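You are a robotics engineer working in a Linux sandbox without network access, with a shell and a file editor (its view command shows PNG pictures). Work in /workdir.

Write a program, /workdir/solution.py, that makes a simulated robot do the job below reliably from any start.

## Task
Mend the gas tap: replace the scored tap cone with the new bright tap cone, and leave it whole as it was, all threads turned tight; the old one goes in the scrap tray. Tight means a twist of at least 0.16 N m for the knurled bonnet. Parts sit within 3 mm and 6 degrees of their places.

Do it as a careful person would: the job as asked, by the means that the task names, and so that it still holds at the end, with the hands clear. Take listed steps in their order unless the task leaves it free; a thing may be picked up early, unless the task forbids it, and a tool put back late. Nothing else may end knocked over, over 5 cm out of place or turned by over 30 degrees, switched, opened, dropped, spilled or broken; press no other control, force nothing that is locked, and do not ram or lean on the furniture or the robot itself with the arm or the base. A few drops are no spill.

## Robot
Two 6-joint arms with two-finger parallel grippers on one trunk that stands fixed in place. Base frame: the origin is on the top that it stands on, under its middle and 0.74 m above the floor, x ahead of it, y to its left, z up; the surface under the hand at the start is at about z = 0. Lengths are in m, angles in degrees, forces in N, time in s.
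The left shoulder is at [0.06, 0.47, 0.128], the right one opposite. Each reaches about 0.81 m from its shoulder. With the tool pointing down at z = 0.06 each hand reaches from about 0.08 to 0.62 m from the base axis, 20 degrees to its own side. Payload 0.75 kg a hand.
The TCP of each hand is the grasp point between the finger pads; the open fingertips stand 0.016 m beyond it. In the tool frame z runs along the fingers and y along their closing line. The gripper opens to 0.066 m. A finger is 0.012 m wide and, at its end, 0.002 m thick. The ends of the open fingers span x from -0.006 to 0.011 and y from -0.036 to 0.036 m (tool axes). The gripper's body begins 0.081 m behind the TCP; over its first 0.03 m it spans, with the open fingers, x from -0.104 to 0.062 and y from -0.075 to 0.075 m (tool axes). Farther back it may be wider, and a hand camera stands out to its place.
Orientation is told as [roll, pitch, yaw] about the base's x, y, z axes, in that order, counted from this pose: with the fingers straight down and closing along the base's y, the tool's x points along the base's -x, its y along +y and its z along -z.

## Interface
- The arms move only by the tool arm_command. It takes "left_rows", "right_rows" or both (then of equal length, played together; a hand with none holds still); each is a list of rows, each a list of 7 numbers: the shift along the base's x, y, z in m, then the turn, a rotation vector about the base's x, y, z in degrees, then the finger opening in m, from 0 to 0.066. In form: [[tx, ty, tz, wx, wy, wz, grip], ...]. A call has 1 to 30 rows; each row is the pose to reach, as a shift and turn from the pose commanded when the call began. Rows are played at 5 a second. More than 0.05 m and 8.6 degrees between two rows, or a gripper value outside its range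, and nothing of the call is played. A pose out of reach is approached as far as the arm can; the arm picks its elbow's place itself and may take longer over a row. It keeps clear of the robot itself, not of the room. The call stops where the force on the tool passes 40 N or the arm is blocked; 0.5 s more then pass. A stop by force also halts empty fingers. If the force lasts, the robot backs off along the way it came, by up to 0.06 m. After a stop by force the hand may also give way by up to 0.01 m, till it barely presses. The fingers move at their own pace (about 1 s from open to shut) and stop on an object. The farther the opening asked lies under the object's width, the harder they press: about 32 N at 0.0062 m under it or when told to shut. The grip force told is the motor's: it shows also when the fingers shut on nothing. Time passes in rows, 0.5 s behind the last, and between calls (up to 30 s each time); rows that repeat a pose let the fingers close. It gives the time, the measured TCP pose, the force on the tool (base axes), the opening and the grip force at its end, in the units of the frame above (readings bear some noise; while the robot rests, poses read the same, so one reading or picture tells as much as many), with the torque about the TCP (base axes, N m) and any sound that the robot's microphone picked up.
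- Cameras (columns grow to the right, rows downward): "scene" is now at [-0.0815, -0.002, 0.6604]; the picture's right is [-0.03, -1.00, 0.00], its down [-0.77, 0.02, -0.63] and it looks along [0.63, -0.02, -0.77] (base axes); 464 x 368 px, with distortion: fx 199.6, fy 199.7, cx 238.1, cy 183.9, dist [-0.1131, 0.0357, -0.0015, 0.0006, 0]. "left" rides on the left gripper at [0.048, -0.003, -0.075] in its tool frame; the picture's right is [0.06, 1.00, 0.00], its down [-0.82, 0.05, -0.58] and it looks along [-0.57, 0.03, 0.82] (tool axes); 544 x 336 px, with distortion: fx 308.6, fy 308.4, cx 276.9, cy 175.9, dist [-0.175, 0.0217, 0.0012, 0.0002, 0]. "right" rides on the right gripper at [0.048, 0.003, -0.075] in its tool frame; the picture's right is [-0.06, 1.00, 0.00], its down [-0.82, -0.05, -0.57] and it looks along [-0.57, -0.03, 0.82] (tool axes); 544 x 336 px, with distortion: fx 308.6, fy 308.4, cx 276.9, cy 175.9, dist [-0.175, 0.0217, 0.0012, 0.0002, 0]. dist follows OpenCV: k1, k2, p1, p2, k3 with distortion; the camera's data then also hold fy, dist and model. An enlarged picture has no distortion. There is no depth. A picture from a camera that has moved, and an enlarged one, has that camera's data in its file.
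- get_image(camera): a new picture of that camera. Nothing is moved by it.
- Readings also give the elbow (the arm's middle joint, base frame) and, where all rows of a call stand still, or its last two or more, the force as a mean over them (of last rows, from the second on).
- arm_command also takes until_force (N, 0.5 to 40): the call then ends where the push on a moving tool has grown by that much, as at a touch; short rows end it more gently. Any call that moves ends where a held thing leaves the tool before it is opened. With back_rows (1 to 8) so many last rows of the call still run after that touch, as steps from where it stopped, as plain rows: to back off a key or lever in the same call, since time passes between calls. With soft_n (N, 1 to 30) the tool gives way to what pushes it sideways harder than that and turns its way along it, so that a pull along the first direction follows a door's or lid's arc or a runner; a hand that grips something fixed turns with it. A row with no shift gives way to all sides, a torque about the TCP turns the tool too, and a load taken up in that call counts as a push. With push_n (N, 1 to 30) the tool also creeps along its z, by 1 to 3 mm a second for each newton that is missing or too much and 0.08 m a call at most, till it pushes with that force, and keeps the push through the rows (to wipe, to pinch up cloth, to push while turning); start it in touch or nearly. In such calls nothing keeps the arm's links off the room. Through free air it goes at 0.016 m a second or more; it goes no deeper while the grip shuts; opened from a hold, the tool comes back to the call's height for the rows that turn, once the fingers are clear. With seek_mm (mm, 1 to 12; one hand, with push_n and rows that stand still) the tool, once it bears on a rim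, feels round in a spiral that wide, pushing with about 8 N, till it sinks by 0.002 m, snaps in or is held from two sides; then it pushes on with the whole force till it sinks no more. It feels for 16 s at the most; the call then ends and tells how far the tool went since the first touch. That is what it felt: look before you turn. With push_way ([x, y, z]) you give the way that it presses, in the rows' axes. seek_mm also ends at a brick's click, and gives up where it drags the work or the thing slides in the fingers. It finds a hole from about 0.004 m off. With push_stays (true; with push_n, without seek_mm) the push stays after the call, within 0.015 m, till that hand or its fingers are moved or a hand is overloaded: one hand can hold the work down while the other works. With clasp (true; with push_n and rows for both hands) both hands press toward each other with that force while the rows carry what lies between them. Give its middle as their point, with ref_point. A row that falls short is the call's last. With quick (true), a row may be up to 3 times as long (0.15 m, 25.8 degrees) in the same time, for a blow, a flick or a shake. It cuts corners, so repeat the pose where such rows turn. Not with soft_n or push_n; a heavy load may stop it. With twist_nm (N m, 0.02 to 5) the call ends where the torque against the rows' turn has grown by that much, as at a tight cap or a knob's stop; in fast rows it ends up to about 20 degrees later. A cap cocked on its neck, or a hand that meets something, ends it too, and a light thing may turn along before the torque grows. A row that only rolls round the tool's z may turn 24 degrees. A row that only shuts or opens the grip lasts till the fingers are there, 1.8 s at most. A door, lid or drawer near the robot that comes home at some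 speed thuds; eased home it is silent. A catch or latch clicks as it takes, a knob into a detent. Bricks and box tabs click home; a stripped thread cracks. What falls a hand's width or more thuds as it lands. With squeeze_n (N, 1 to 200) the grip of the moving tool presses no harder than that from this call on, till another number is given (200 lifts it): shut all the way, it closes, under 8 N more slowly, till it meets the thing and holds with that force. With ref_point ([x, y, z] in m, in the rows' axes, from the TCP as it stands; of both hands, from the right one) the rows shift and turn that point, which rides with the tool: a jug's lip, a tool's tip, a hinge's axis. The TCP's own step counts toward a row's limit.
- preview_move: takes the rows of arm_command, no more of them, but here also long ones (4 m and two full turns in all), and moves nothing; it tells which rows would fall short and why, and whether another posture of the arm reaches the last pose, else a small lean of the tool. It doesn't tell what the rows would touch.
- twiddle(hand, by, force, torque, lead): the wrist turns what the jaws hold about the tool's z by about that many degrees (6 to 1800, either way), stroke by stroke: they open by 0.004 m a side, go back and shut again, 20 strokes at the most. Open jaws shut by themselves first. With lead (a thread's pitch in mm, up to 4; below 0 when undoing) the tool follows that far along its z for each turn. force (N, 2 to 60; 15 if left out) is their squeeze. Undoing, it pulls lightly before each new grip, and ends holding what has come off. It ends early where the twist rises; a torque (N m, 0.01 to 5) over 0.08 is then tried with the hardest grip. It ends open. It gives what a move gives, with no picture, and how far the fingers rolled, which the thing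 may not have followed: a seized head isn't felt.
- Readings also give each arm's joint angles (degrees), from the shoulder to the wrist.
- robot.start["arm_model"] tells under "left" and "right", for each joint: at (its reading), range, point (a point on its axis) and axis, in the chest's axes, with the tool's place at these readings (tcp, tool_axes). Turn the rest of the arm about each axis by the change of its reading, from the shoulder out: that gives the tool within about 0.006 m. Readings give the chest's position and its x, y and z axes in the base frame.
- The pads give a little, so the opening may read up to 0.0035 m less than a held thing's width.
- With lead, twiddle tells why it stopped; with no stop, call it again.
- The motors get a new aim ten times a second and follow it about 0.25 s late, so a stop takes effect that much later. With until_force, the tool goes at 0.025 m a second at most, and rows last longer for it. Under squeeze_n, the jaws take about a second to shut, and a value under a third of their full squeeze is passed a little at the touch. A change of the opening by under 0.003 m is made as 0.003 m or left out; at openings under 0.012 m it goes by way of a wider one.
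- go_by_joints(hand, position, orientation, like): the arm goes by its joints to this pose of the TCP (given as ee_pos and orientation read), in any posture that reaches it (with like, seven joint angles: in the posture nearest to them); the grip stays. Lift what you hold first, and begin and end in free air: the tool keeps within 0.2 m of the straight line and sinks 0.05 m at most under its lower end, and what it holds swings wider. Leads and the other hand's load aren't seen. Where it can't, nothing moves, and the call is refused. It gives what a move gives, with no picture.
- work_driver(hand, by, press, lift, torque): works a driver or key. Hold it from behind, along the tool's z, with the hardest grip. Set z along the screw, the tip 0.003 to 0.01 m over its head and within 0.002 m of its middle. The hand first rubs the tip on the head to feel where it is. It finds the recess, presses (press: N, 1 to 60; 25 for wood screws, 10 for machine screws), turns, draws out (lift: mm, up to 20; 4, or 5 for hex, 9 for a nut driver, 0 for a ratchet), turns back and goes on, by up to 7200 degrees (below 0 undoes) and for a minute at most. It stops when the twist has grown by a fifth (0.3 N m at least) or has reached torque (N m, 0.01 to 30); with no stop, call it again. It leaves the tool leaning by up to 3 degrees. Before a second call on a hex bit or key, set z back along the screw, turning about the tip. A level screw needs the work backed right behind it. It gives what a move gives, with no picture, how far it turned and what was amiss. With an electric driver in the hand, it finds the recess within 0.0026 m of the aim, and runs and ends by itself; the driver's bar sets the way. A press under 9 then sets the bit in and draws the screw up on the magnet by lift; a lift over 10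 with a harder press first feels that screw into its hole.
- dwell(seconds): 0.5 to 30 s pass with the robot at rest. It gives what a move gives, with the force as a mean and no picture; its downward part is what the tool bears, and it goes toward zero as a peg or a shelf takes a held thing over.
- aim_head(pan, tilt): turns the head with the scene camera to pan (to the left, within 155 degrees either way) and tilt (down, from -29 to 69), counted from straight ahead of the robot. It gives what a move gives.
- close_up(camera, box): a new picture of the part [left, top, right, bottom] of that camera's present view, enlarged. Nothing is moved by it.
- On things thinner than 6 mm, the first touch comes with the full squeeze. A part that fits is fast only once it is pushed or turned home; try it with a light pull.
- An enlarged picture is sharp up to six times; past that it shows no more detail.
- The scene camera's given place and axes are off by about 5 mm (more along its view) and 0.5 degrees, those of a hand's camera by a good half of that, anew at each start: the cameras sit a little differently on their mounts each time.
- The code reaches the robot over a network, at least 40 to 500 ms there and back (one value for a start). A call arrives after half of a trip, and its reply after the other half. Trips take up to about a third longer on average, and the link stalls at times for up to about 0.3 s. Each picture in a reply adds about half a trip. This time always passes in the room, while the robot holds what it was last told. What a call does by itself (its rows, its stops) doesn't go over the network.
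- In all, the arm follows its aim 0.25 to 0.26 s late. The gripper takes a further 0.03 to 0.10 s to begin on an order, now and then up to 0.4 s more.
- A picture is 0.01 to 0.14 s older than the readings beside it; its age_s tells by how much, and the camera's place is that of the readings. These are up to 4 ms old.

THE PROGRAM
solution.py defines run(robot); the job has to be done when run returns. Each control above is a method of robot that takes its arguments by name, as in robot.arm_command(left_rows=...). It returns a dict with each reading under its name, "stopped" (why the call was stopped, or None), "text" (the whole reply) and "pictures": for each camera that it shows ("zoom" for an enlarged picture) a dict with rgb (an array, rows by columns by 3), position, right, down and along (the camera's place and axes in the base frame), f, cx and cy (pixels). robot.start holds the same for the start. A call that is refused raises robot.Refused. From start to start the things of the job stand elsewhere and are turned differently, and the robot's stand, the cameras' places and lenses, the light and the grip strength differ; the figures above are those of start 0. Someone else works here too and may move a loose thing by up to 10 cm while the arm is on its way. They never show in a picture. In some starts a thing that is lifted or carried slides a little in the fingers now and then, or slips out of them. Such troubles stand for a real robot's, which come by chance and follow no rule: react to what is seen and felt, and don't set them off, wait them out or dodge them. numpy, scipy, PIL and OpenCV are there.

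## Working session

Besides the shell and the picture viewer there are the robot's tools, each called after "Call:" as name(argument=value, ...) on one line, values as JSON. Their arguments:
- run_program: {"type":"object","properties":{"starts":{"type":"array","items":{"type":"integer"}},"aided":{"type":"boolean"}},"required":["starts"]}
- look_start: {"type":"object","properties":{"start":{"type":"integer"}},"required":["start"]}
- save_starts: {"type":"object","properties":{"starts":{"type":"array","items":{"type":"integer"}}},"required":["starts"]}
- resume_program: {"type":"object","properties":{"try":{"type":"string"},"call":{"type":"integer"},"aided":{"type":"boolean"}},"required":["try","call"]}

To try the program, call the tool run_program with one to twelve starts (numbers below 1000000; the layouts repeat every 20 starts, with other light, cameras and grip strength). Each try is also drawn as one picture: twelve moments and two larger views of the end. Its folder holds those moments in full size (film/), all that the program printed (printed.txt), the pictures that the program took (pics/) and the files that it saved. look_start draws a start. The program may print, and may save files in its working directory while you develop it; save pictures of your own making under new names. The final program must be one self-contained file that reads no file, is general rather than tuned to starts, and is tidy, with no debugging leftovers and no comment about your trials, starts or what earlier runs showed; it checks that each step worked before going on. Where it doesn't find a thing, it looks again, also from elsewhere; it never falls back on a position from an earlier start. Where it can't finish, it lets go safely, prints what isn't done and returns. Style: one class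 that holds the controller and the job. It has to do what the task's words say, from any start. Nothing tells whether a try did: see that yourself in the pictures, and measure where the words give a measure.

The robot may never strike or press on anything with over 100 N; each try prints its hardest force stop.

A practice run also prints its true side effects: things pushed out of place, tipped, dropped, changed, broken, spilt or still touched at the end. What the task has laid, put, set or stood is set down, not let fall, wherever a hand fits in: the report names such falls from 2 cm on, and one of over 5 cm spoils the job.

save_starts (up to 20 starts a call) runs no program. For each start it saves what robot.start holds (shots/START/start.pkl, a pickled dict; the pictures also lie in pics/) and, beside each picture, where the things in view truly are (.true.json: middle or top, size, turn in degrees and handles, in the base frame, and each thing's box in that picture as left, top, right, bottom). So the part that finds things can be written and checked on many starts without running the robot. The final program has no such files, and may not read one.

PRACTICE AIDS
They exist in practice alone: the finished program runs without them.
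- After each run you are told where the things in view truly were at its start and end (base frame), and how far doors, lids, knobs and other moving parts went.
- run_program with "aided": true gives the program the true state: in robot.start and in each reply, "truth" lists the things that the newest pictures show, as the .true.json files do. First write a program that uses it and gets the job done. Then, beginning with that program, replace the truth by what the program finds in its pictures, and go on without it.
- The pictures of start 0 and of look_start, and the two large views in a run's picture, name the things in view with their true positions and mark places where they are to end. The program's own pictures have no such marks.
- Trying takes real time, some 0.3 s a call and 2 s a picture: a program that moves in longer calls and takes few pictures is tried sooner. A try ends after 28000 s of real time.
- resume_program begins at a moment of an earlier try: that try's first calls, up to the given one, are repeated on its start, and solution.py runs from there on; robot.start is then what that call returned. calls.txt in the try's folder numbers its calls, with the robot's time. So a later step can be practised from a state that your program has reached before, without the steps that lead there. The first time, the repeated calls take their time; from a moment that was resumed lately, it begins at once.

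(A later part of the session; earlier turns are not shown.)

```bash
cd /workdir; for s in 1 2 3 4 5 6 7 8 10 11 12 13; do echo == $s; grep -E "False|!!|lost" runs/029_start$s/log.txt | grep -v "calibrate" | cut -c1-200; done
```

```text
== 1
      !! call 42 t 43.5  pop
      !! call 505 t 518.3 stopped in row 13 (right hand): the torque grew by the amount asked; the commanded pose is now the measured one 
    !! call 548 t 560.0  snap
== 2
      !! call 41 t 41.4  pop
transfer[211] spring table -> False t=229
  shut_on[221] r spring -> False | tcp (286.0,-45.6,86.7) tilt 0.1 F [1, 0, 1] Mz -0.01 gap 20.8
      !! call 511 t 514.7 stopped in row 13 (right hand): the torque grew by the amount asked; the commanded pose is now the measured one 
    !! call 550 t 553.8  snap
== 3
      !! call 39 t 50.9  pop
      !! call 497 t 626.0 stopped in row 12 (right hand): the torque grew by the amount asked; the commanded pose is now the measured one 
    !! call 536 t 673.8  snap
== 4
      !! call 42 t 43.0  pop
  measure[165] r bonnet -> False | truth-est (2.4,3.0,0.7) tilt 0 yaw -43.0
transfer[211] spring table -> False t=232
  shut_on[219] r spring -> False | tcp (360.7,-48.5,87.5) tilt 0.1 F [3, 5, 0] Mz -0.01 gap 20.0
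      !! call 505 t 532.1 stopped in row 11 (right hand): the torque grew by the amount asked; the commanded pose is now the measured one 
    !! call 544 t 572.5  snap
== 5
      !! call 40 t 55.6  pop
      !! call 519 t 723.3 stopped in row 6 (left hand): the torque grew by the amount asked; the commanded pose is now the measured one 
  measure[531] l bonnet -> False | truth-est (-0.6,-4.9,-2.4) tilt 0 yaw 25.0
    !! call 558 t 776.0  snap
== 6
      !! call 40 t 40.3  pop
  measure[73] l knob -> False | truth-est (2.2,-4.4,0.0) tilt 0 yaw -19.0
      !! call 519 t 537.4 stopped in row 9 (left hand): the torque grew by the amount asked; the commanded pose is now the measured one 
  measure[530] l bonnet -> False | truth-est (-1.7,-4.1,4.3) tilt 0 yaw -5.0
transfer[531] knob tap -> False t=553
  approach[531] l knob -1.95 0 -> False
    measure[534] l knob -> False | truth-est (-55.6,18.8,0.1) tilt 0 yaw -19.0
transfer[535] knob tap -> False t=560
  approach[535] l knob 0.144 0 -> False
    !! call 564 t 590.9  snap
== 7
      !! call 41 t 51.2  pop
transfer[350] spring tap -> False t=440
  approach[350] l spring -0.752 0 -> False
    measure[353] l spring -> False | truth-est (47.7,80.7,0.5) tilt 0 yaw -63.0
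transfer[354] spring tap -> False t=443
  approach[354] l spring -0.749 0 -> False
      !! call 503 t 655.1 stopped in row 12 (left hand): the torque grew by the amount asked; the commanded pose is now the measured one 
    !! call 547 t 710.2  snap
== 8
      !! call 39 t 38.4  pop
      !! call 481 t 481.5 stopped in row 13 (left hand): the torque grew by the amount asked; the commanded pose is now the measured one 
    !! call 518 t 516.7  snap
== 10
      !! call 47 t 46.1  pop
      !! call 520 t 531.7 stopped in row 12 (left hand): the torque grew by the amount asked; the commanded pose is now the measured one 
    !! call 562 t 572.0  snap
== 11
      !! call 41 t 42.0  pop
      !! call 512 t 525.7 stopped in row 12 (left hand): the torque grew by the amount asked; the commanded pose is now the measured one 
  measure[524] l bonnet -> False | truth-est (4.1,-0.5,21.3) tilt 0 yaw 95.0
    !! call 553 t 566.0  snap
== 12
      !! call 38 t 40.1  pop
transfer[433] bonnet tap -> False t=524
  screw_on[470] r bonnet -> False | tcp (384.4,-54.8,91.3) tilt 1.2 F [-7, -7, 13] Mz 0.27 gap 35.2
      !! call 492 t 506.2 stopped in row 6 (right hand): the torque grew by the amount asked; the commanded pose is now the measured one 
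  lost[506] r bonnet -> False
== 13
      !! call 40 t 49.4  pop
  measure[165] r bonnet -> False | truth-est (4.1,2.5,0.3) tilt 0 yaw -18.0
transfer[423] bonnet tap -> False t=516
  approach[423] r bonnet 1.66 0 -> False
    measure[426] r bonnet -> False | truth-est (-6.0,48.1,-0.5) tilt 0 yaw -10.0
transfer[427] bonnet tap -> False t=519
  approach[427] r bonnet 1.67 0 -> False
transfer[429] bonnet tap -> False t=552
  carry[449] r (386.9,-99.8,60.0) 0.847 -> False | tcp (171.2,-150.9,169.3) tilt 0.3 F [0, -1, 2] Mz 0.02 gap 0.0
    !! call 449 t 544.2 stopped in row 8 (right hand): the held thing left the tool; the commanded pose is now the measured one 
  lost[451] r bonnet -> False
      shut_on[518] r bonnet -> False | tcp (387.2,-99.5,97.4) tilt 0.1 F [3, 2, 2] Mz -0.02 gap 36.0
```

```bash
cd /workdir && for s in 12 13; do echo == $s; awk '/transfer.*bonnet tap/{p=1} p' runs/029_start$s/log.txt | cut -c1-190 | head -90; done
```

```text
== 12
transfer[433] bonnet tap -> False t=524
  plan[433] bonnet [(378.2,-45.8,60.0)] -> plan right c0.4 lean0 yaw24>53 (378.2,-45.8,60.0)
  approach[433] r bonnet 0.422 0 -> True
    sight[434] r bonnet -> True | truth-est (1.0,0.1,-0.6) tilt 0 yaw 15.0
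      .spot_part [[0.915 (179.2,-157.9,0.1)] [0.325 (30.1,-9.0,0.1)] [0.277 (317.1,-16.5,0.0)] [0.226 (316.1,-108.1,0.1)] [0.181 (306.3,-95.6,-0.0)] [0.0885 (39.5,-52.7,-0.0)]]
    measure[436] r bonnet -> True | truth-est (0.8,0.4,-0.1) tilt 0 yaw 15.0
      .fit_part fit 0.82/103
    slide[437] r (179.4,-158.1,27.6) -> None | tcp (179.9,-158.0,27.1) tilt 0.1 F [1, 1, 3] Mz 0.04 gap 66.0
    measure[447] r bonnet -> True | truth-est (0.8,0.7,0.2) tilt 0 yaw 15.0
      .fit_part fit 0.82/102
  shut_on[448] r bonnet -> True | tcp (180.1,-157.5,27.1) tilt 0.2 F [0, 3, 0] Mz 0.01 gap 38.7
  lift[449] r bonnet -> True
    slide[449] r (180.1,-157.5,39.1) -> None | tcp (180.8,-156.9,38.3) tilt 0.2 F [0, 0, -7] Mz -0.02 gap 38.7
    check_hold[452] r -> True | truth-est (1.4,0.5,1.0) tilt 0 yaw 15.0
  roll[453] r 0 -> None | tcp (181.0,-156.2,40.4) tilt 0.2 F [0, -1, -5] Mz 0.04 gap 38.7
  carry[454] r (378.2,-45.8,60.0) 0.927 -> True | tcp (375.6,-46.4,157.8) tilt 1.4 F [-3, -4, -1] Mz -0.01 gap 38.7
    check_hold[455] r -> True | truth-est (1.4,0.6,0.6) tilt 1 yaw 44.0
  roll[456] r 2.79 -> None | tcp (376.5,-45.8,157.6) tilt 1.4 F [-4, -4, -2] Mz 0.00 gap 38.7
  lower[457] r (378.2,-45.8,64.5) 3.72 -> 0.000312 | tcp (377.1,-46.5,92.7) tilt 0.1 F [-2, -2, 8] Mz 0.03 gap 38.1
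    slide[457] r (377.3,-46.3,95.4) -> None | tcp (377.2,-46.6,94.7) tilt 0.1 F [1, 2, 2] Mz -0.05 gap 38.7
    press[468] r 2 -> None | tcp (377.1,-46.5,92.7) tilt 0.1 F [-2, -2, 8] Mz 0.03 gap 38.1
  screw_on[470] r bonnet -> False | tcp (384.4,-54.8,91.3) tilt 1.2 F [-7, -7, 13] Mz 0.27 gap 35.2
    roll[470] r -2.79 -> None | tcp (376.8,-47.5,90.4) tilt 0.4 F [0, -1, 7] Mz 0.03 gap 38.3
    regrip[474] r bonnet 2.79 -> None | tcp (379.1,-45.4,91.8) tilt 0.3 F [5, 6, 7] Mz 0.01 gap 38.7
      roll[476] r 2.79 -> None | tcp (377.6,-46.1,91.3) tilt 0.1 F [-2, -1, -2] Mz 0.00 gap 53.2
      shut_on[480] r bonnet -> True | tcp (379.1,-45.4,91.8) tilt 0.3 F [5, 6, 7] Mz 0.01 gap 38.7
    roll[481] r -2.79 -> None | tcp (376.6,-47.3,89.4) tilt 0.2 F [-1, -2, 7] Mz 0.02 gap 38.3
    regrip[485] r bonnet 2.79 -> None | tcp (381.2,-44.2,93.9) tilt 0.6 F [-1, -3, 1] Mz -0.04 gap 37.8
      roll[487] r 2.79 -> None | tcp (377.6,-47.1,90.5) tilt 0.3 F [-4, -6, -2] Mz 0.03 gap 53.2
      shut_on[491] r bonnet -> True | tcp (381.2,-44.2,93.9) tilt 0.6 F [-1, -3, 1] Mz -0.04 gap 37.8
    roll[492] r -2.79 -> stopped in row 6 (right hand): the torque grew by the amount asked; the commanded pose is now the measured one | tcp (386.4,-51.3,91.7) tilt 0.9 F [-1, -1, 6] Mz 0.0
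      !! call 492 t 506.2 stopped in row 6 (right hand): the torque grew by the amount asked; the commanded pose is now the measured one 
    roll[494] r 1.78 -> None | tcp (386.3,-51.6,91.6) tilt 0.9 F [-3, -5, 6] Mz 0.10 gap 35.2
    roll[495] r 1.74 -> None | tcp (386.2,-51.9,91.6) tilt 0.9 F [-4, -7, 4] Mz 0.13 gap 35.2
    roll[496] r 1.71 -> None | tcp (386.0,-52.2,91.5) tilt 0.9 F [-4, -5, 6] Mz 0.13 gap 35.2
    roll[497] r 1.67 -> None | tcp (385.9,-52.4,91.4) tilt 1.0 F [-2, -4, 12] Mz 0.17 gap 35.2
    roll[498] r 1.64 -> None | tcp (385.7,-52.8,91.5) tilt 1.0 F [-2, -4, 9] Mz 0.19 gap 35.2
    roll[499] r 1.6 -> None | tcp (385.5,-53.1,91.5) tilt 0.9 F [0, -1, 12] Mz 0.12 gap 35.2
    roll[500] r 1.57 -> None | tcp (385.5,-53.3,91.4) tilt 0.9 F [-4, -6, 13] Mz 0.19 gap 35.2
    roll[501] r 1.53 -> None | tcp (385.3,-53.6,91.4) tilt 1.0 F [-4, -7, 13] Mz 0.22 gap 35.2
    roll[502] r 1.5 -> None | tcp (384.8,-53.8,91.6) tilt 1.0 F [-8, -11, 9] Mz 0.21 gap 35.2
    roll[503] r 1.46 -> None | tcp (384.6,-54.1,91.6) tilt 1.1 F [-8, -11, 6] Mz 0.17 gap 35.2
    roll[504] r 1.43 -> None | tcp (384.2,-54.3,91.6) tilt 1.2 F [-5, -7, 10] Mz 0.19 gap 35.2
    roll[505] r 1.39 -> None | tcp (384.4,-54.8,91.3) tilt 1.2 F [-7, -7, 13] Mz 0.27 gap 35.2
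  lost[506] r bonnet -> False
    search[508] bonnet -> True | truth-est (34.8,-181.8,61.5) tilt 0 yaw -165.0
      .spot_part [[0.208 (433.8,-50.9,-0.1)] [0.194 (529.8,11.1,0.0)] [0.186 (330.9,7.4,0.0)] [0.167 (519.6,-33.4,-0.0)]]
      .spot_part [[0.145 (135.9,-406.3,-0.0)] [0.116 (93.0,-361.5,0.0)] [0.114 (341.4,-115.9,0.0)]]
      .spot_part [[0.357 (343.6,136.5,0.0)] [0.241 (332.1,7.7,0.0)] [0.219 (332.4,-93.5,0.0)] [0.118 (317.0,7.3,0.0)]]
      .spot_part [[0.372 (343.3,136.1,0.0)] [0.292 (347.8,155.1,0.1)] [0.106 (94.4,372.6,0.1)] [0.104 (132.2,410.4,0.0)]]
      .spot_part [[0.173 (483.2,-235.4,-0.1)] [0.133 (476.0,-226.7,0.0)] [0.1 (470.1,-195.5,-0.0)] [0.0939 (474.6,-180.0,-0.1)]]
      .spot_part [[0.233 (342.4,132.1,-0.0)] [0.186 (329.6,-96.4,0.0)] [0.161 (572.4,123.3,-0.0)] [0.155 (328.2,7.2,0.0)] [0.128 (556.1,120.0,0.0)]]
      .spot_part [[0.299 (342.2,136.0,0.0)] [0.253 (364.8,136.4,-0.0)] [0.231 (346.2,152.8,0.1)] [0.115 (561.4,119.1,0.1)]]
transfer[516] bonnet tap ...
  plan[516] bonnet [(378.2,-45.8,60.0)] -> None
Traceback (most recent call last):
  File "solution.py", line 1263, in run
    globals().get('experiment', TapRepair.mend)(D.job); print('done', D.job.reading['clock'])
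    ~~~~~~~~~~~~~~~~~~~~~~~~~~~~~~~~~~~~~~~~~~~^^^^^^^
  File "solution.py", line 1163, in mend
    self.bring(name, "tap")
    ~~~~~~~~~~^^^^^^^^^^^^^
  File "solution.py", line 1149, in bring
    if self.transfer(self.parts[name], to):
       ~~~~~~~~~~~~~^^^^^^^^^^^^^^^^^^^^^^
  File "solution.py", line 1223, in g
    try: r = f(job, *a, **k)
             ~^^^^^^^^^^^^^^
  File "solution.py", line 1098, in transfer
    raise RuntimeError(f"the {part.name} is out of reach")
RuntimeError: the bonnet is out of reach

== 13
transfer[423] bonnet tap -> False t=516
  plan[423] bonnet [(386.9,-99.8,60.0)] -> plan right c0.3 lean0 yaw95>49 (386.9,-99.8,60.0)
  approach[423] r bonnet 1.66 0 -> False
    sight[424] r bonnet -> True | truth-est (3.0,-2.9,-0.5) tilt 0 yaw -18.0
      .spot_part [[0.823 (180.9,-204.9,-0.0)] [0.232 (51.7,-60.3,0.1)] [0.158 (179.2,-189.0,-0.0)] [0.0923 (157.9,-205.5,-0.0)] [0.0846 (76.8,-62.6,-0.0)] [0.0823 (203.5,-204.5,-0.0)]]
    measure[426] r bonnet -> False | truth-est (-6.0,48.1,-0.5) tilt 0 yaw -10.0
      .fit_part fit 0.20/25
transfer[427] bonnet tap -> False t=519
  plan[427] bonnet [(386.9,-99.8,60.0)] -> plan right c0.3 lean0 yaw95>49 (386.9,-99.8,60.0)
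  approach[427] r bonnet 1.67 0 -> False
    sight[428] r bonnet -> True | truth-est (2.7,-3.1,-0.5) tilt 0 yaw -10.0
      .spot_part [[0.916 (172.1,-153.7,0.0)] [0.226 (52.8,-58.9,0.0)] [0.139 (329.6,-179.0,0.1)] [0.116 (160.8,-142.7,-0.0)]]
transfer[429] bonnet tap -> False t=552
  plan[429] bonnet [(386.9,-99.8,60.0)] -> plan right c0.0 lean0 yaw70>49 (386.9,-99.8,60.0)
  approach[429] r bonnet 1.23 0 -> True
    sight[430] r bonnet -> True | truth-est (2.5,-3.7,-0.6) tilt 0 yaw -10.0
      .spot_part [[0.877 (172.3,-153.1,0.1)] [0.308 (321.6,-68.5,0.1)] [0.232 (319.3,-87.7,0.1)] [0.115 (175.3,-136.8,-0.1)] [0.112 (320.1,-50.6,-0.0)] [0.0961 (171.7,-172.4,0.0)]]
    measure[432] r bonnet -> True | truth-est (3.1,-3.6,0.5) tilt 0 yaw -10.0
      .fit_part fit 0.69/87
    slide[433] r (171.7,-153.2,27.0) -> None | tcp (170.9,-152.6,27.0) tilt 0.3 F [1, 0, 3] Mz -0.03 gap 65.5
    measure[442] r bonnet -> True | truth-est (3.4,-3.4,0.4) tilt 0 yaw -10.0
      .fit_part fit 0.77/98
  shut_on[443] r bonnet -> True | tcp (171.1,-152.5,27.1) tilt 0.3 F [1, 0, 0] Mz 0.01 gap 38.6
  lift[444] r bonnet -> True
    slide[444] r (171.1,-152.5,39.1) -> None | tcp (171.2,-152.5,38.1) tilt 0.1 F [0, 1, -7] Mz -0.02 gap 38.6
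    check_hold[447] r -> True | truth-est (2.8,-2.6,1.4) tilt 0 yaw -10.0
  roll[448] r 0 -> None | tcp (171.5,-151.9,39.1) tilt 0.3 F [0, 2, -5] Mz -0.01 gap 38.6
  carry[449] r (386.9,-99.8,60.0) 0.847 -> False | tcp (171.2,-150.9,169.3) tilt 0.3 F [0, -1, 2] Mz 0.02 gap 0.0
    !! call 449 t 544.2 stopped in row 8 (right hand): the held thing left the tool; the commanded pose is now the measured one 
  lost[451] r bonnet -> False
    search[453] bonnet -> True | truth-est (4.1,0.4,-0.5) tilt 180 yaw 129.0
      .spot_part [[0.68 (88.8,-120.2,0.0)] [0.106 (198.4,-254.0,0.0)] [0.0932 (24.0,-33.4,0.0)] [0.0902 (105.8,-131.5,-0.0)]]
transfer[455] bonnet tap ...
  plan[455] bonnet [(386.9,-99.8,60.0)] -> plan right c3.1 lean0 yaw-35>49 (386.9,-99.8,60.0)
  approach[455] r bonnet -0.606 0 -> True
    sight[456] r bonnet -> True | truth-est (4.2,-4.2,-0.6) tilt 180 yaw 129.0
      .spot_part [[0.722 (88.7,-115.6,0.1)] [0.164 (188.9,-232.3,0.0)] [0.113 (-53.1,-156.6,0.0)] [0.0968 (-47.3,-141.4,0.0)]]
    measure[458] r bonnet -> True | truth-est (3.7,-2.2,0.4) tilt 180 yaw 129.0
      .fit_part fit 0.68/86
    slide[459] r (89.2,-117.6,27.1) -> None | tcp (89.1,-117.0,27.0) tilt 0.1 F [1, 2, 2] Mz 0.04 gap 65.8
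    measure[468] r bonnet -> True | truth-est (4.2,-1.9,0.4) tilt 180 yaw 129.0
      .fit_part fit 0.69/88
  shut_on[469] r bonnet -> True | tcp (89.1,-116.6,27.0) tilt 0.1 F [0, 0, 0] Mz 0.04 gap 38.2
  lift[470] r bonnet -> True
    slide[470] r (89.1,-116.6,39.0) -> None | tcp (89.5,-116.1,39.6) tilt 0.0 F [0, 1, -6] Mz 0.01 gap 38.2
    check_hold[474] r -> True | truth-est (3.0,-2.5,0.8) tilt 180 yaw 130.0
  roll[475] r 0 -> None | tcp (89.4,-114.9,41.4) tilt 0.4 F [1, 3, -3] Mz -0.04 gap 38.2
  carry[476] r (386.9,-99.8,60.0) 0.847 -> True | tcp (383.7,-101.8,163.6) tilt 0.8 F [-8, -7, -5] Mz 0.00 gap 38.2
    check_hold[477] r -> True | truth-est (2.0,1.8,-1.3) tilt 176 yaw -147.0
  roll[478] r 2.79 -> None | tcp (384.3,-101.8,162.8) tilt 1.3 F [-4, -4, -2] Mz 0.01 gap 38.2
  lower[479] r (386.9,-99.8,64.5) 3.61 -> 0.0648 | tcp (387.1,-101.0,157.1) tilt 0.7 F [-1, -2, 6] Mz 0.03 gap 38.2
    slide[479] r (387.2,-99.6,95.4) -> blocked | tcp (388.0,-98.9,157.2) tilt 0.8 F [2, 2, 16] Mz -0.03 gap 38.2
    press[484] r 2 -> None | tcp (387.1,-101.0,157.1) tilt 0.7 F [-1, -2, 6] Mz 0.03 gap 38.2
  screw_on[486] r bonnet ...
    roll[486] r -2.79 -> None | tcp (384.1,-101.1,123.7) tilt 1.8 F [-1, 1, 5] Mz 0.03 gap 38.2
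    regrip[490] r bonnet 2.79 -> None | tcp (386.3,-101.7,113.4) tilt 1.3 F [-2, -3, 1] Mz 0.00 gap 38.6
      roll[492] r 2.79 -> None | tcp (384.2,-102.0,121.4) tilt 2.2 F [-3, -5, 0] Mz -0.02 gap 53.0
      shut_on[496] r bonnet -> True | tcp (386.3,-101.7,113.4) tilt 1.3 F [-2, -3, 1] Mz 0.00 gap 38.6
    roll[497] r -2.79 -> None | tcp (384.2,-100.1,112.9) tilt 1.6 F [0, 1, 5] Mz 0.02 gap 38.6
    regrip[501] r bonnet 2.79 -> None | tcp (385.8,-100.9,102.0) tilt 0.9 F [-6, -6, -1] Mz -0.03 gap 37.0
      roll[503] r 2.79 -> None | tcp (384.6,-100.5,110.6) tilt 1.5 F [-1, -2, 0] Mz -0.01 gap 52.6
      shut_on[507] r bonnet -> True | tcp (385.8,-100.9,102.0) tilt 0.9 F [-6, -6, -1] Mz -0.03 gap 37.0
    roll[508] r -2.79 -> None | tcp (384.3,-100.8,98.4) tilt 0.9 F [-1, 0, 6] Mz 0.02 gap 35.3
    regrip[512] r bonnet 2.79 ...
      roll[514] r 2.79 -> None | tcp (385.8,-101.0,98.3) tilt 0.7 F [-3, -3, -1] Mz 0.00 gap 53.3
      shut_on[518] r bonnet -> False | tcp (387.2,-99.5,97.4) tilt 0.1 F [3, 2, 2] Mz -0.02 gap 36.0
Traceback (most recent call last):
  File "solution.py", line 1263, in run
    globals().get('experiment', TapRepair.mend)(D.job); print('done', D.job.reading['clock'])
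    ~~~~~~~~~~~~~~~~~~~~~~~~~~~~~~~~~~~~~~~~~~~^^^^^^^
  File "solution.py", line 1163, in mend
    self.bring(name, "tap")
    ~~~~~~~~~~^^^^^^^^^^^^^
  File "solution.py", line 1149, in bring
    if self.transfer(self.parts[name], to):
       ~~~~~~~~~~~~~^^^^^^^^^^^^^^^^^^^^^^
  File "solution.py", line 1223, in g
    try: r = f(job, *a, **k)
             ~^^^^^^^^^^^^^^
  File "solution.py", line 1121, in transfer
    self.screw_on(arm, part)
    ~~~~~~~~~~~~~^^^^^^^^^^^
  File "solution.py", line 1223, in g
    try: r = f(job, *a, **k)
             ~^^^^^^^^^^^^^^
  File "solution.py", line 1079, in screw_on
    self.regrip(arm, part, STROKE)
    ~~~~~~~~~~~^^^^^^^^^^^^^^^^^^^
  File "solution.py", line 1223, in g
    try: r = f(job, *a, **k)
```

```bash
cd /workdir && for s in 11 6 5 1; do echo == $s; awk '/transfer.*bonnet tap/{p=1} /transfer.*knob tap/{p=0} p' runs/029_start$s/log.txt | grep -vE "\.fit_part|spot_part" | sed 's/stopped in row \([0-9]*\) .*measured one/STOP \1/' | cut -c1-170 | tail -n +8; done
```

```text
== 11
  shut_on[447] l bonnet -> True | tcp (191.2,47.6,28.2) tilt 0.0 F [1, -1, 1] Mz 0.01 gap 38.0
  lift[448] l bonnet -> True
    slide[448] l (191.2,47.6,40.2) -> None | tcp (191.5,47.0,40.0) tilt 0.2 F [-1, -1, -6] Mz -0.01 gap 38.0
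    check_hold[453] l -> True | truth-est (2.1,-0.7,1.1) tilt 0 yaw -86.0
  roll[454] l 0 -> None | tcp (191.6,46.7,40.9) tilt 0.2 F [1, -1, -5] Mz 0.00 gap 38.0
  carry[455] l (332.4,99.0,60.0) -0.938 -> True | tcp (332.0,100.3,167.2) tilt 0.7 F [-5, 6, -2] Mz -0.03 gap 38.0
    check_hold[456] l -> True | truth-est (1.9,-0.0,-0.1) tilt 1 yaw -67.0
  roll[457] l 2.79 -> None | tcp (332.6,101.1,166.3) tilt 0.9 F [-2, 4, -1] Mz -0.02 gap 38.0
  lower[458] l (332.4,99.0,64.5) 1.87 -> 0.00717 | tcp (330.5,99.3,100.2) tilt 0.7 F [0, 0, 7] Mz 0.03 gap 38.0
    slide[458] l (332.2,99.8,96.1) -> blocked | tcp (333.3,98.0,103.7) tilt 0.8 F [4, -6, 17] Mz 0.04 gap 38.0
    press[477] l 2 -> None | tcp (330.5,99.3,100.2) tilt 0.7 F [0, 0, 7] Mz 0.03 gap 38.0
  screw_on[479] l bonnet -> True | tcp (329.3,99.3,67.8) tilt 0.5 F [-1, 2, 6] Mz 0.37 gap 38.0
    roll[479] l -2.79 -> None | tcp (330.6,99.1,98.5) tilt 0.8 F [-1, 0, 9] Mz 0.02 gap 38.0
    regrip[483] l bonnet 2.79 -> None | tcp (329.1,103.8,86.4) tilt 1.2 F [0, 1, 6] Mz 0.04 gap 39.3
      roll[485] l 2.79 -> None | tcp (329.1,103.0,93.7) tilt 1.8 F [-3, 3, 1] Mz 0.01 gap 53.0
      shut_on[489] l bonnet -> True | tcp (329.1,103.8,86.4) tilt 1.2 F [0, 1, 6] Mz 0.04 gap 39.3
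    roll[490] l -2.79 -> None | tcp (328.8,100.2,84.3) tilt 0.5 F [-1, 0, 7] Mz 0.04 gap 38.2
    regrip[494] l bonnet 2.79 -> None | tcp (329.6,102.1,73.2) tilt 1.6 F [-2, 2, 0] Mz 0.00 gap 39.3
      roll[496] l 2.79 -> None | tcp (329.3,101.4,82.1) tilt 0.7 F [1, -2, 2] Mz 0.01 gap 53.2
      shut_on[500] l bonnet -> True | tcp (329.6,102.1,73.2) tilt 1.6 F [-2, 2, 0] Mz 0.00 gap 39.3
    roll[501] l -2.79 -> None | tcp (328.8,100.2,70.5) tilt 1.0 F [0, 1, 8] Mz 0.06 gap 39.0
    regrip[505] l bonnet 2.79 -> None | tcp (330.6,98.6,69.1) tilt 0.4 F [0, -1, 6] Mz 0.01 gap 38.7
      roll[507] l 2.79 -> None | tcp (329.5,99.9,69.5) tilt 0.9 F [0, 0, 0] Mz -0.03 gap 53.0
      shut_on[511] l bonnet -> True | tcp (330.6,98.6,69.1) tilt 0.4 F [0, -1, 6] Mz 0.01 gap 38.7
    roll[512] l -2.79 -> STOP 12 | tcp (329.3,99.3,67.8) tilt 0.6 F [1, 0, 6] Mz -0.04 gap 38.0
      !! call 512 t 525.7 STOP 12 
    roll[514] l 0.695 -> None | tcp (329.3,99.3,67.8) tilt 0.5 F [-1, 2, 6] Mz 0.37 gap 38.0
  let_go[515] l tap -> None | tcp (329.9,99.1,67.9) tilt 0.3 F [0, 0, 1] Mz 0.02 gap 66.0
  slide[517] l (329.9,99.1,102.9) -> None | tcp (330.5,98.8,102.9) tilt 0.0 F [-1, 2, -4] Mz -0.02 gap 66.0
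  roll[523] l 0 -> None | tcp (330.6,99.1,103.9) tilt 0.2 F [-1, 1, -4] Mz -0.01 gap 66.0
  measure[524] l bonnet -> False | truth-est (4.1,-0.5,21.3) tilt 0 yaw 95.0
== 6
  shut_on[457] l bonnet -> True | tcp (351.7,186.4,25.8) tilt 0.2 F [-2, 1, -1] Mz 0.03 gap 38.4
  lift[458] l bonnet -> True
    slide[458] l (351.7,186.4,37.8) -> None | tcp (351.6,186.1,37.4) tilt 0.2 F [0, 0, -6] Mz 0.03 gap 38.4
    check_hold[462] l -> True | truth-est (1.8,-2.2,1.6) tilt 0 yaw -39.0
  roll[463] l 0 -> None | tcp (351.9,186.4,38.7) tilt 0.1 F [0, 0, -6] Mz -0.05 gap 38.4
  carry[464] l (283.1,52.3,60.0) -1.08 -> True | tcp (283.5,53.0,165.6) tilt 0.7 F [0, 3, 0] Mz -0.02 gap 38.4
    check_hold[465] l -> True | truth-est (1.0,-1.3,1.4) tilt 1 yaw -42.0
  roll[466] l 2.79 -> None | tcp (282.2,53.0,162.8) tilt 0.6 F [-2, 2, -2] Mz 0.00 gap 38.4
  lower[467] l (283.1,52.3,64.5) 1.68 -> 0.00138 | tcp (283.5,51.4,93.5) tilt 0.1 F [-1, 0, 6] Mz -0.02 gap 38.4
    slide[467] l (283.0,52.8,95.1) -> None | tcp (283.3,52.2,95.9) tilt 0.1 F [0, 0, 3] Mz -0.01 gap 38.4
    press[482] l 2 -> None | tcp (283.5,51.4,93.5) tilt 0.1 F [-1, 0, 6] Mz -0.02 gap 38.4
  screw_on[484] l bonnet -> True | tcp (284.3,55.9,82.7) tilt 0.2 F [-1, 1, 5] Mz 0.34 gap 38.1
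    roll[484] l -2.79 -> None | tcp (282.3,53.1,89.6) tilt 0.7 F [0, 0, 7] Mz 0.01 gap 38.1
    regrip[488] l bonnet 2.79 -> None | tcp (282.3,50.9,88.0) tilt 0.0 F [1, -5, 1] Mz -0.01 gap 38.6
      roll[490] l 2.79 -> None | tcp (283.1,52.5,89.9) tilt 0.3 F [1, 1, 0] Mz 0.00 gap 53.2
      shut_on[494] l bonnet -> True | tcp (282.3,50.9,88.0) tilt 0.0 F [1, -5, 1] Mz -0.01 gap 38.6
    roll[495] l -2.79 -> None | tcp (283.8,52.1,85.9) tilt 0.5 F [-1, 2, 8] Mz -0.02 gap 38.6
    regrip[499] l bonnet 2.79 -> None | tcp (281.8,50.5,85.7) tilt 0.7 F [1, -6, 2] Mz 0.03 gap 38.6
      roll[501] l 2.79 -> None | tcp (284.6,51.2,85.7) tilt 0.9 F [0, -1, 0] Mz -0.02 gap 53.5
      shut_on[505] l bonnet -> True | tcp (281.8,50.5,85.7) tilt 0.7 F [1, -6, 2] Mz 0.03 gap 38.6
    roll[506] l -2.79 -> None | tcp (284.0,51.4,83.7) tilt 1.3 F [0, 1, 8] Mz -0.04 gap 38.4
    regrip[510] l bonnet 2.79 -> None | tcp (282.4,51.3,84.3) tilt 0.5 F [2, -5, 3] Mz 0.00 gap 38.1
      roll[512] l 2.79 -> None | tcp (283.7,51.5,83.9) tilt 1.3 F [-1, 2, -1] Mz 0.00 gap 53.2
      shut_on[516] l bonnet -> True | tcp (282.4,51.3,84.3) tilt 0.5 F [2, -5, 3] Mz 0.00 gap 38.1
    roll[517] l -2.79 -> STOP 9 | tcp (284.2,55.9,82.7) tilt 0.3 F [0, 1, 6] Mz -0.04 gap 38.1
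      !! call 519 t 537.4 STOP 9 
    roll[521] l -1.43 -> None | tcp (284.3,55.9,82.7) tilt 0.2 F [-1, 1, 5] Mz 0.34 gap 38.1
  let_go[522] l tap -> None | tcp (284.8,55.7,82.9) tilt 0.4 F [2, -2, 0] Mz 0.02 gap 66.1
  slide[524] l (284.8,55.7,117.9) -> None | tcp (284.5,55.7,117.3) tilt 0.1 F [0, 0, -3] Mz 0.01 gap 66.1
  roll[529] l 0 -> None | tcp (285.0,55.7,121.4) tilt 0.5 F [2, -3, -2] Mz 0.01 gap 66.1
  measure[530] l bonnet -> False | truth-est (-1.7,-4.1,4.3) tilt 0 yaw -5.0
== 5
  shut_on[460] l bonnet -> True | tcp (100.4,197.6,27.2) tilt 0.1 F [0, 1, -1] Mz -0.02 gap 39.2
  lift[461] l bonnet -> True
    slide[461] l (100.4,197.6,39.2) -> None | tcp (99.4,195.7,38.3) tilt 0.5 F [0, -1, -6] Mz 0.06 gap 39.2
    check_hold[464] l -> True | truth-est (2.8,1.4,1.4) tilt 0 yaw -80.0
  roll[465] l 0 -> None | tcp (100.0,194.8,40.8) tilt 0.4 F [0, 0, -4] Mz -0.01 gap 39.2
  carry[466] l (279.1,49.4,60.0) -1.09 -> True | tcp (281.5,51.4,160.3) tilt 1.6 F [-5, 9, -5] Mz 0.00 gap 39.2
    check_hold[467] l -> True | truth-est (0.9,-1.5,0.4) tilt 2 yaw -61.0
  roll[468] l 2.79 -> None | tcp (281.6,51.3,160.2) tilt 1.7 F [1, 0, 0] Mz -0.05 gap 39.2
  lower[469] l (279.1,49.4,64.5) 1.75 -> 0.00188 | tcp (279.3,50.0,94.6) tilt 0.1 F [-2, 1, 5] Mz 0.01 gap 39.2
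    slide[469] l (279.1,49.8,95.7) -> None | tcp (279.4,49.8,95.7) tilt 0.1 F [1, 0, 2] Mz 0.00 gap 39.2
    press[482] l 2 -> None | tcp (279.3,50.0,94.6) tilt 0.1 F [-2, 1, 5] Mz 0.01 gap 39.2
  screw_on[484] l bonnet -> True | tcp (279.5,53.7,91.1) tilt 0.6 F [-2, 1, 5] Mz 0.37 gap 38.1
    roll[484] l -2.79 -> None | tcp (278.7,51.4,90.7) tilt 0.5 F [-2, 0, 9] Mz -0.01 gap 39.2
    regrip[488] l bonnet 2.79 -> None | tcp (278.9,49.7,91.4) tilt 0.1 F [2, -4, 4] Mz -0.04 gap 38.1
      roll[490] l 2.79 -> None | tcp (279.2,50.3,91.0) tilt 0.3 F [-1, 0, -1] Mz 0.03 gap 53.2
      shut_on[494] l bonnet -> True | tcp (278.9,49.7,91.4) tilt 0.1 F [2, -4, 4] Mz -0.04 gap 38.1
    roll[495] l -2.79 -> None | tcp (279.6,50.8,89.0) tilt 0.3 F [0, 1, 8] Mz -0.03 gap 38.1
    regrip[499] l bonnet 2.79 -> None | tcp (279.4,47.6,92.6) tilt 0.4 F [1, 0, 0] Mz -0.01 gap 38.6
      roll[501] l 2.79 -> None | tcp (279.5,48.6,91.2) tilt 0.5 F [-1, 0, 0] Mz 0.03 gap 53.2
      shut_on[505] l bonnet -> True | tcp (279.4,47.6,92.6) tilt 0.4 F [1, 0, 0] Mz -0.01 gap 38.6
    roll[506] l -2.79 -> None | tcp (283.2,47.7,90.5) tilt 1.5 F [0, 1, 7] Mz -0.03 gap 37.5
    regrip[510] l bonnet 2.79 -> None | tcp (278.9,49.0,92.4) tilt 0.1 F [1, -3, 2] Mz 0.04 gap 38.1
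      roll[512] l 2.79 -> None | tcp (284.1,46.8,92.2) tilt 1.7 F [0, 0, 0] Mz 0.00 gap 52.4
      shut_on[516] l bonnet -> True | tcp (278.9,49.0,92.4) tilt 0.1 F [1, -3, 2] Mz 0.04 gap 38.1
    roll[517] l -2.79 -> STOP 6 | tcp (279.4,53.7,91.1) tilt 0.6 F [-1, 0, 7] Mz 0.07 gap 38.1
      !! call 519 t 723.3 STOP 6 
    roll[521] l -0.877 -> None | tcp (279.4,53.7,91.1) tilt 0.5 F [-1, 3, 5] Mz 0.32 gap 38.1
    roll[522] l -0.912 -> None | tcp (279.5,53.7,91.1) tilt 0.6 F [-2, 1, 5] Mz 0.37 gap 38.1
  let_go[523] l tap -> None | tcp (279.0,53.8,91.1) tilt 0.7 F [0, 0, -2] Mz -0.03 gap 65.9
  slide[525] l (279.0,53.8,126.1) -> None | tcp (280.0,53.4,125.0) tilt 0.1 F [0, 1, -5] Mz 0.02 gap 65.9
  roll[530] l 0 -> None | tcp (280.0,53.1,126.4) tilt 0.2 F [3, -6, 0] Mz 0.01 gap 65.9
  measure[531] l bonnet -> False | truth-est (-0.6,-4.9,-2.4) tilt 0 yaw 25.0
== 1
  shut_on[447] r bonnet -> True | tcp (252.4,-169.9,26.7) tilt 0.4 F [2, 3, 1] Mz -0.03 gap 38.6
  lift[448] r bonnet -> True
    slide[448] r (252.4,-169.9,38.7) -> None | tcp (252.6,-168.5,37.9) tilt 0.5 F [1, 1, -6] Mz 0.04 gap 38.6
    check_hold[451] r -> True | truth-est (1.7,-1.1,0.7) tilt 0 yaw -85.0
  roll[452] r 0 -> None | tcp (253.0,-168.7,39.2) tilt 0.5 F [2, 1, -5] Mz -0.05 gap 38.6
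  carry[453] r (383.3,-98.8,60.0) 0.854 -> True | tcp (380.7,-100.0,159.6) tilt 1.1 F [-7, -8, -4] Mz 0.00 gap 38.6
    check_hold[454] r -> True | truth-est (1.8,-0.5,-0.0) tilt 1 yaw -123.0
  roll[455] r 2.79 -> None | tcp (382.2,-100.9,159.6) tilt 0.8 F [-4, -6, -2] Mz 0.00 gap 38.6
  lower[456] r (383.3,-98.8,64.5) 3.63 -> 0.000117 | tcp (382.6,-97.9,91.7) tilt 0.3 F [0, -2, 9] Mz -0.03 gap 38.6
    slide[456] r (383.2,-98.8,94.5) -> None | tcp (383.3,-98.9,94.8) tilt 0.0 F [0, 1, 2] Mz -0.02 gap 38.6
    press[470] r 2 -> None | tcp (382.6,-97.9,91.7) tilt 0.3 F [0, -2, 9] Mz -0.03 gap 38.6
  screw_on[472] r bonnet -> True | tcp (381.9,-97.9,86.3) tilt 0.5 F [0, -2, 6] Mz 0.34 gap 38.2
    roll[472] r -2.79 -> None | tcp (382.3,-96.7,89.8) tilt 0.3 F [-1, 0, 7] Mz 0.01 gap 38.2
    regrip[476] r bonnet 2.79 -> None | tcp (382.2,-97.8,88.9) tilt 0.3 F [-2, -1, 0] Mz 0.01 gap 39.1
      roll[478] r 2.79 -> None | tcp (382.5,-97.1,90.2) tilt 0.2 F [1, 0, -1] Mz -0.03 gap 53.3
      shut_on[482] r bonnet -> True | tcp (382.2,-97.8,88.9) tilt 0.3 F [-2, -1, 0] Mz 0.01 gap 39.1
    roll[483] r -2.79 -> None | tcp (381.7,-98.3,86.5) tilt 0.1 F [-2, 0, 7] Mz -0.01 gap 38.9
    regrip[487] r bonnet 2.79 -> None | tcp (382.0,-97.9,87.4) tilt 0.5 F [-3, -1, 0] Mz -0.03 gap 39.1
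      roll[489] r 2.79 -> None | tcp (382.6,-98.3,86.9) tilt 0.2 F [-1, 0, 0] Mz -0.01 gap 52.8
      shut_on[493] r bonnet -> True | tcp (382.0,-97.9,87.4) tilt 0.5 F [-3, -1, 0] Mz -0.03 gap 39.1
    roll[494] r -2.79 -> None | tcp (381.8,-98.0,85.3) tilt 0.5 F [-1, 0, 8] Mz -0.08 gap 39.1
    regrip[498] r bonnet 2.79 -> None | tcp (382.5,-97.3,87.0) tilt 0.3 F [-2, -2, 0] Mz -0.01 gap 38.2
      roll[500] r 2.79 -> None | tcp (382.2,-97.2,86.3) tilt 0.7 F [3, 4, 1] Mz -0.03 gap 53.3
      shut_on[504] r bonnet -> True | tcp (382.5,-97.3,87.0) tilt 0.3 F [-2, -2, 0] Mz -0.01 gap 38.2
    roll[505] r -2.79 -> STOP 13 | tcp (381.8,-97.9,86.3) tilt 0.5 F [-1, 0, 6] Mz 0.09 gap 38.2
      !! call 505 t 518.3 STOP 13 
    roll[507] r 0.61 -> None | tcp (381.9,-97.9,86.3) tilt 0.5 F [0, -2, 6] Mz 0.34 gap 38.2
  let_go[508] r tap -> None | tcp (381.5,-98.4,87.1) tilt 0.2 F [-2, -2, 0] Mz 0.00 gap 66.0
  slide[510] r (381.5,-98.4,122.1) -> None | tcp (381.7,-98.2,121.6) tilt 0.2 F [0, -2, -5] Mz -0.01 gap 66.0
  roll[516] r 0 -> None | tcp (381.4,-97.8,124.1) tilt 0.2 F [0, 0, -3] Mz 0.04 gap 66.0
  measure[517] r bonnet -> True | truth-est (0.6,-0.4,0.4) tilt 0 yaw 40.0
```

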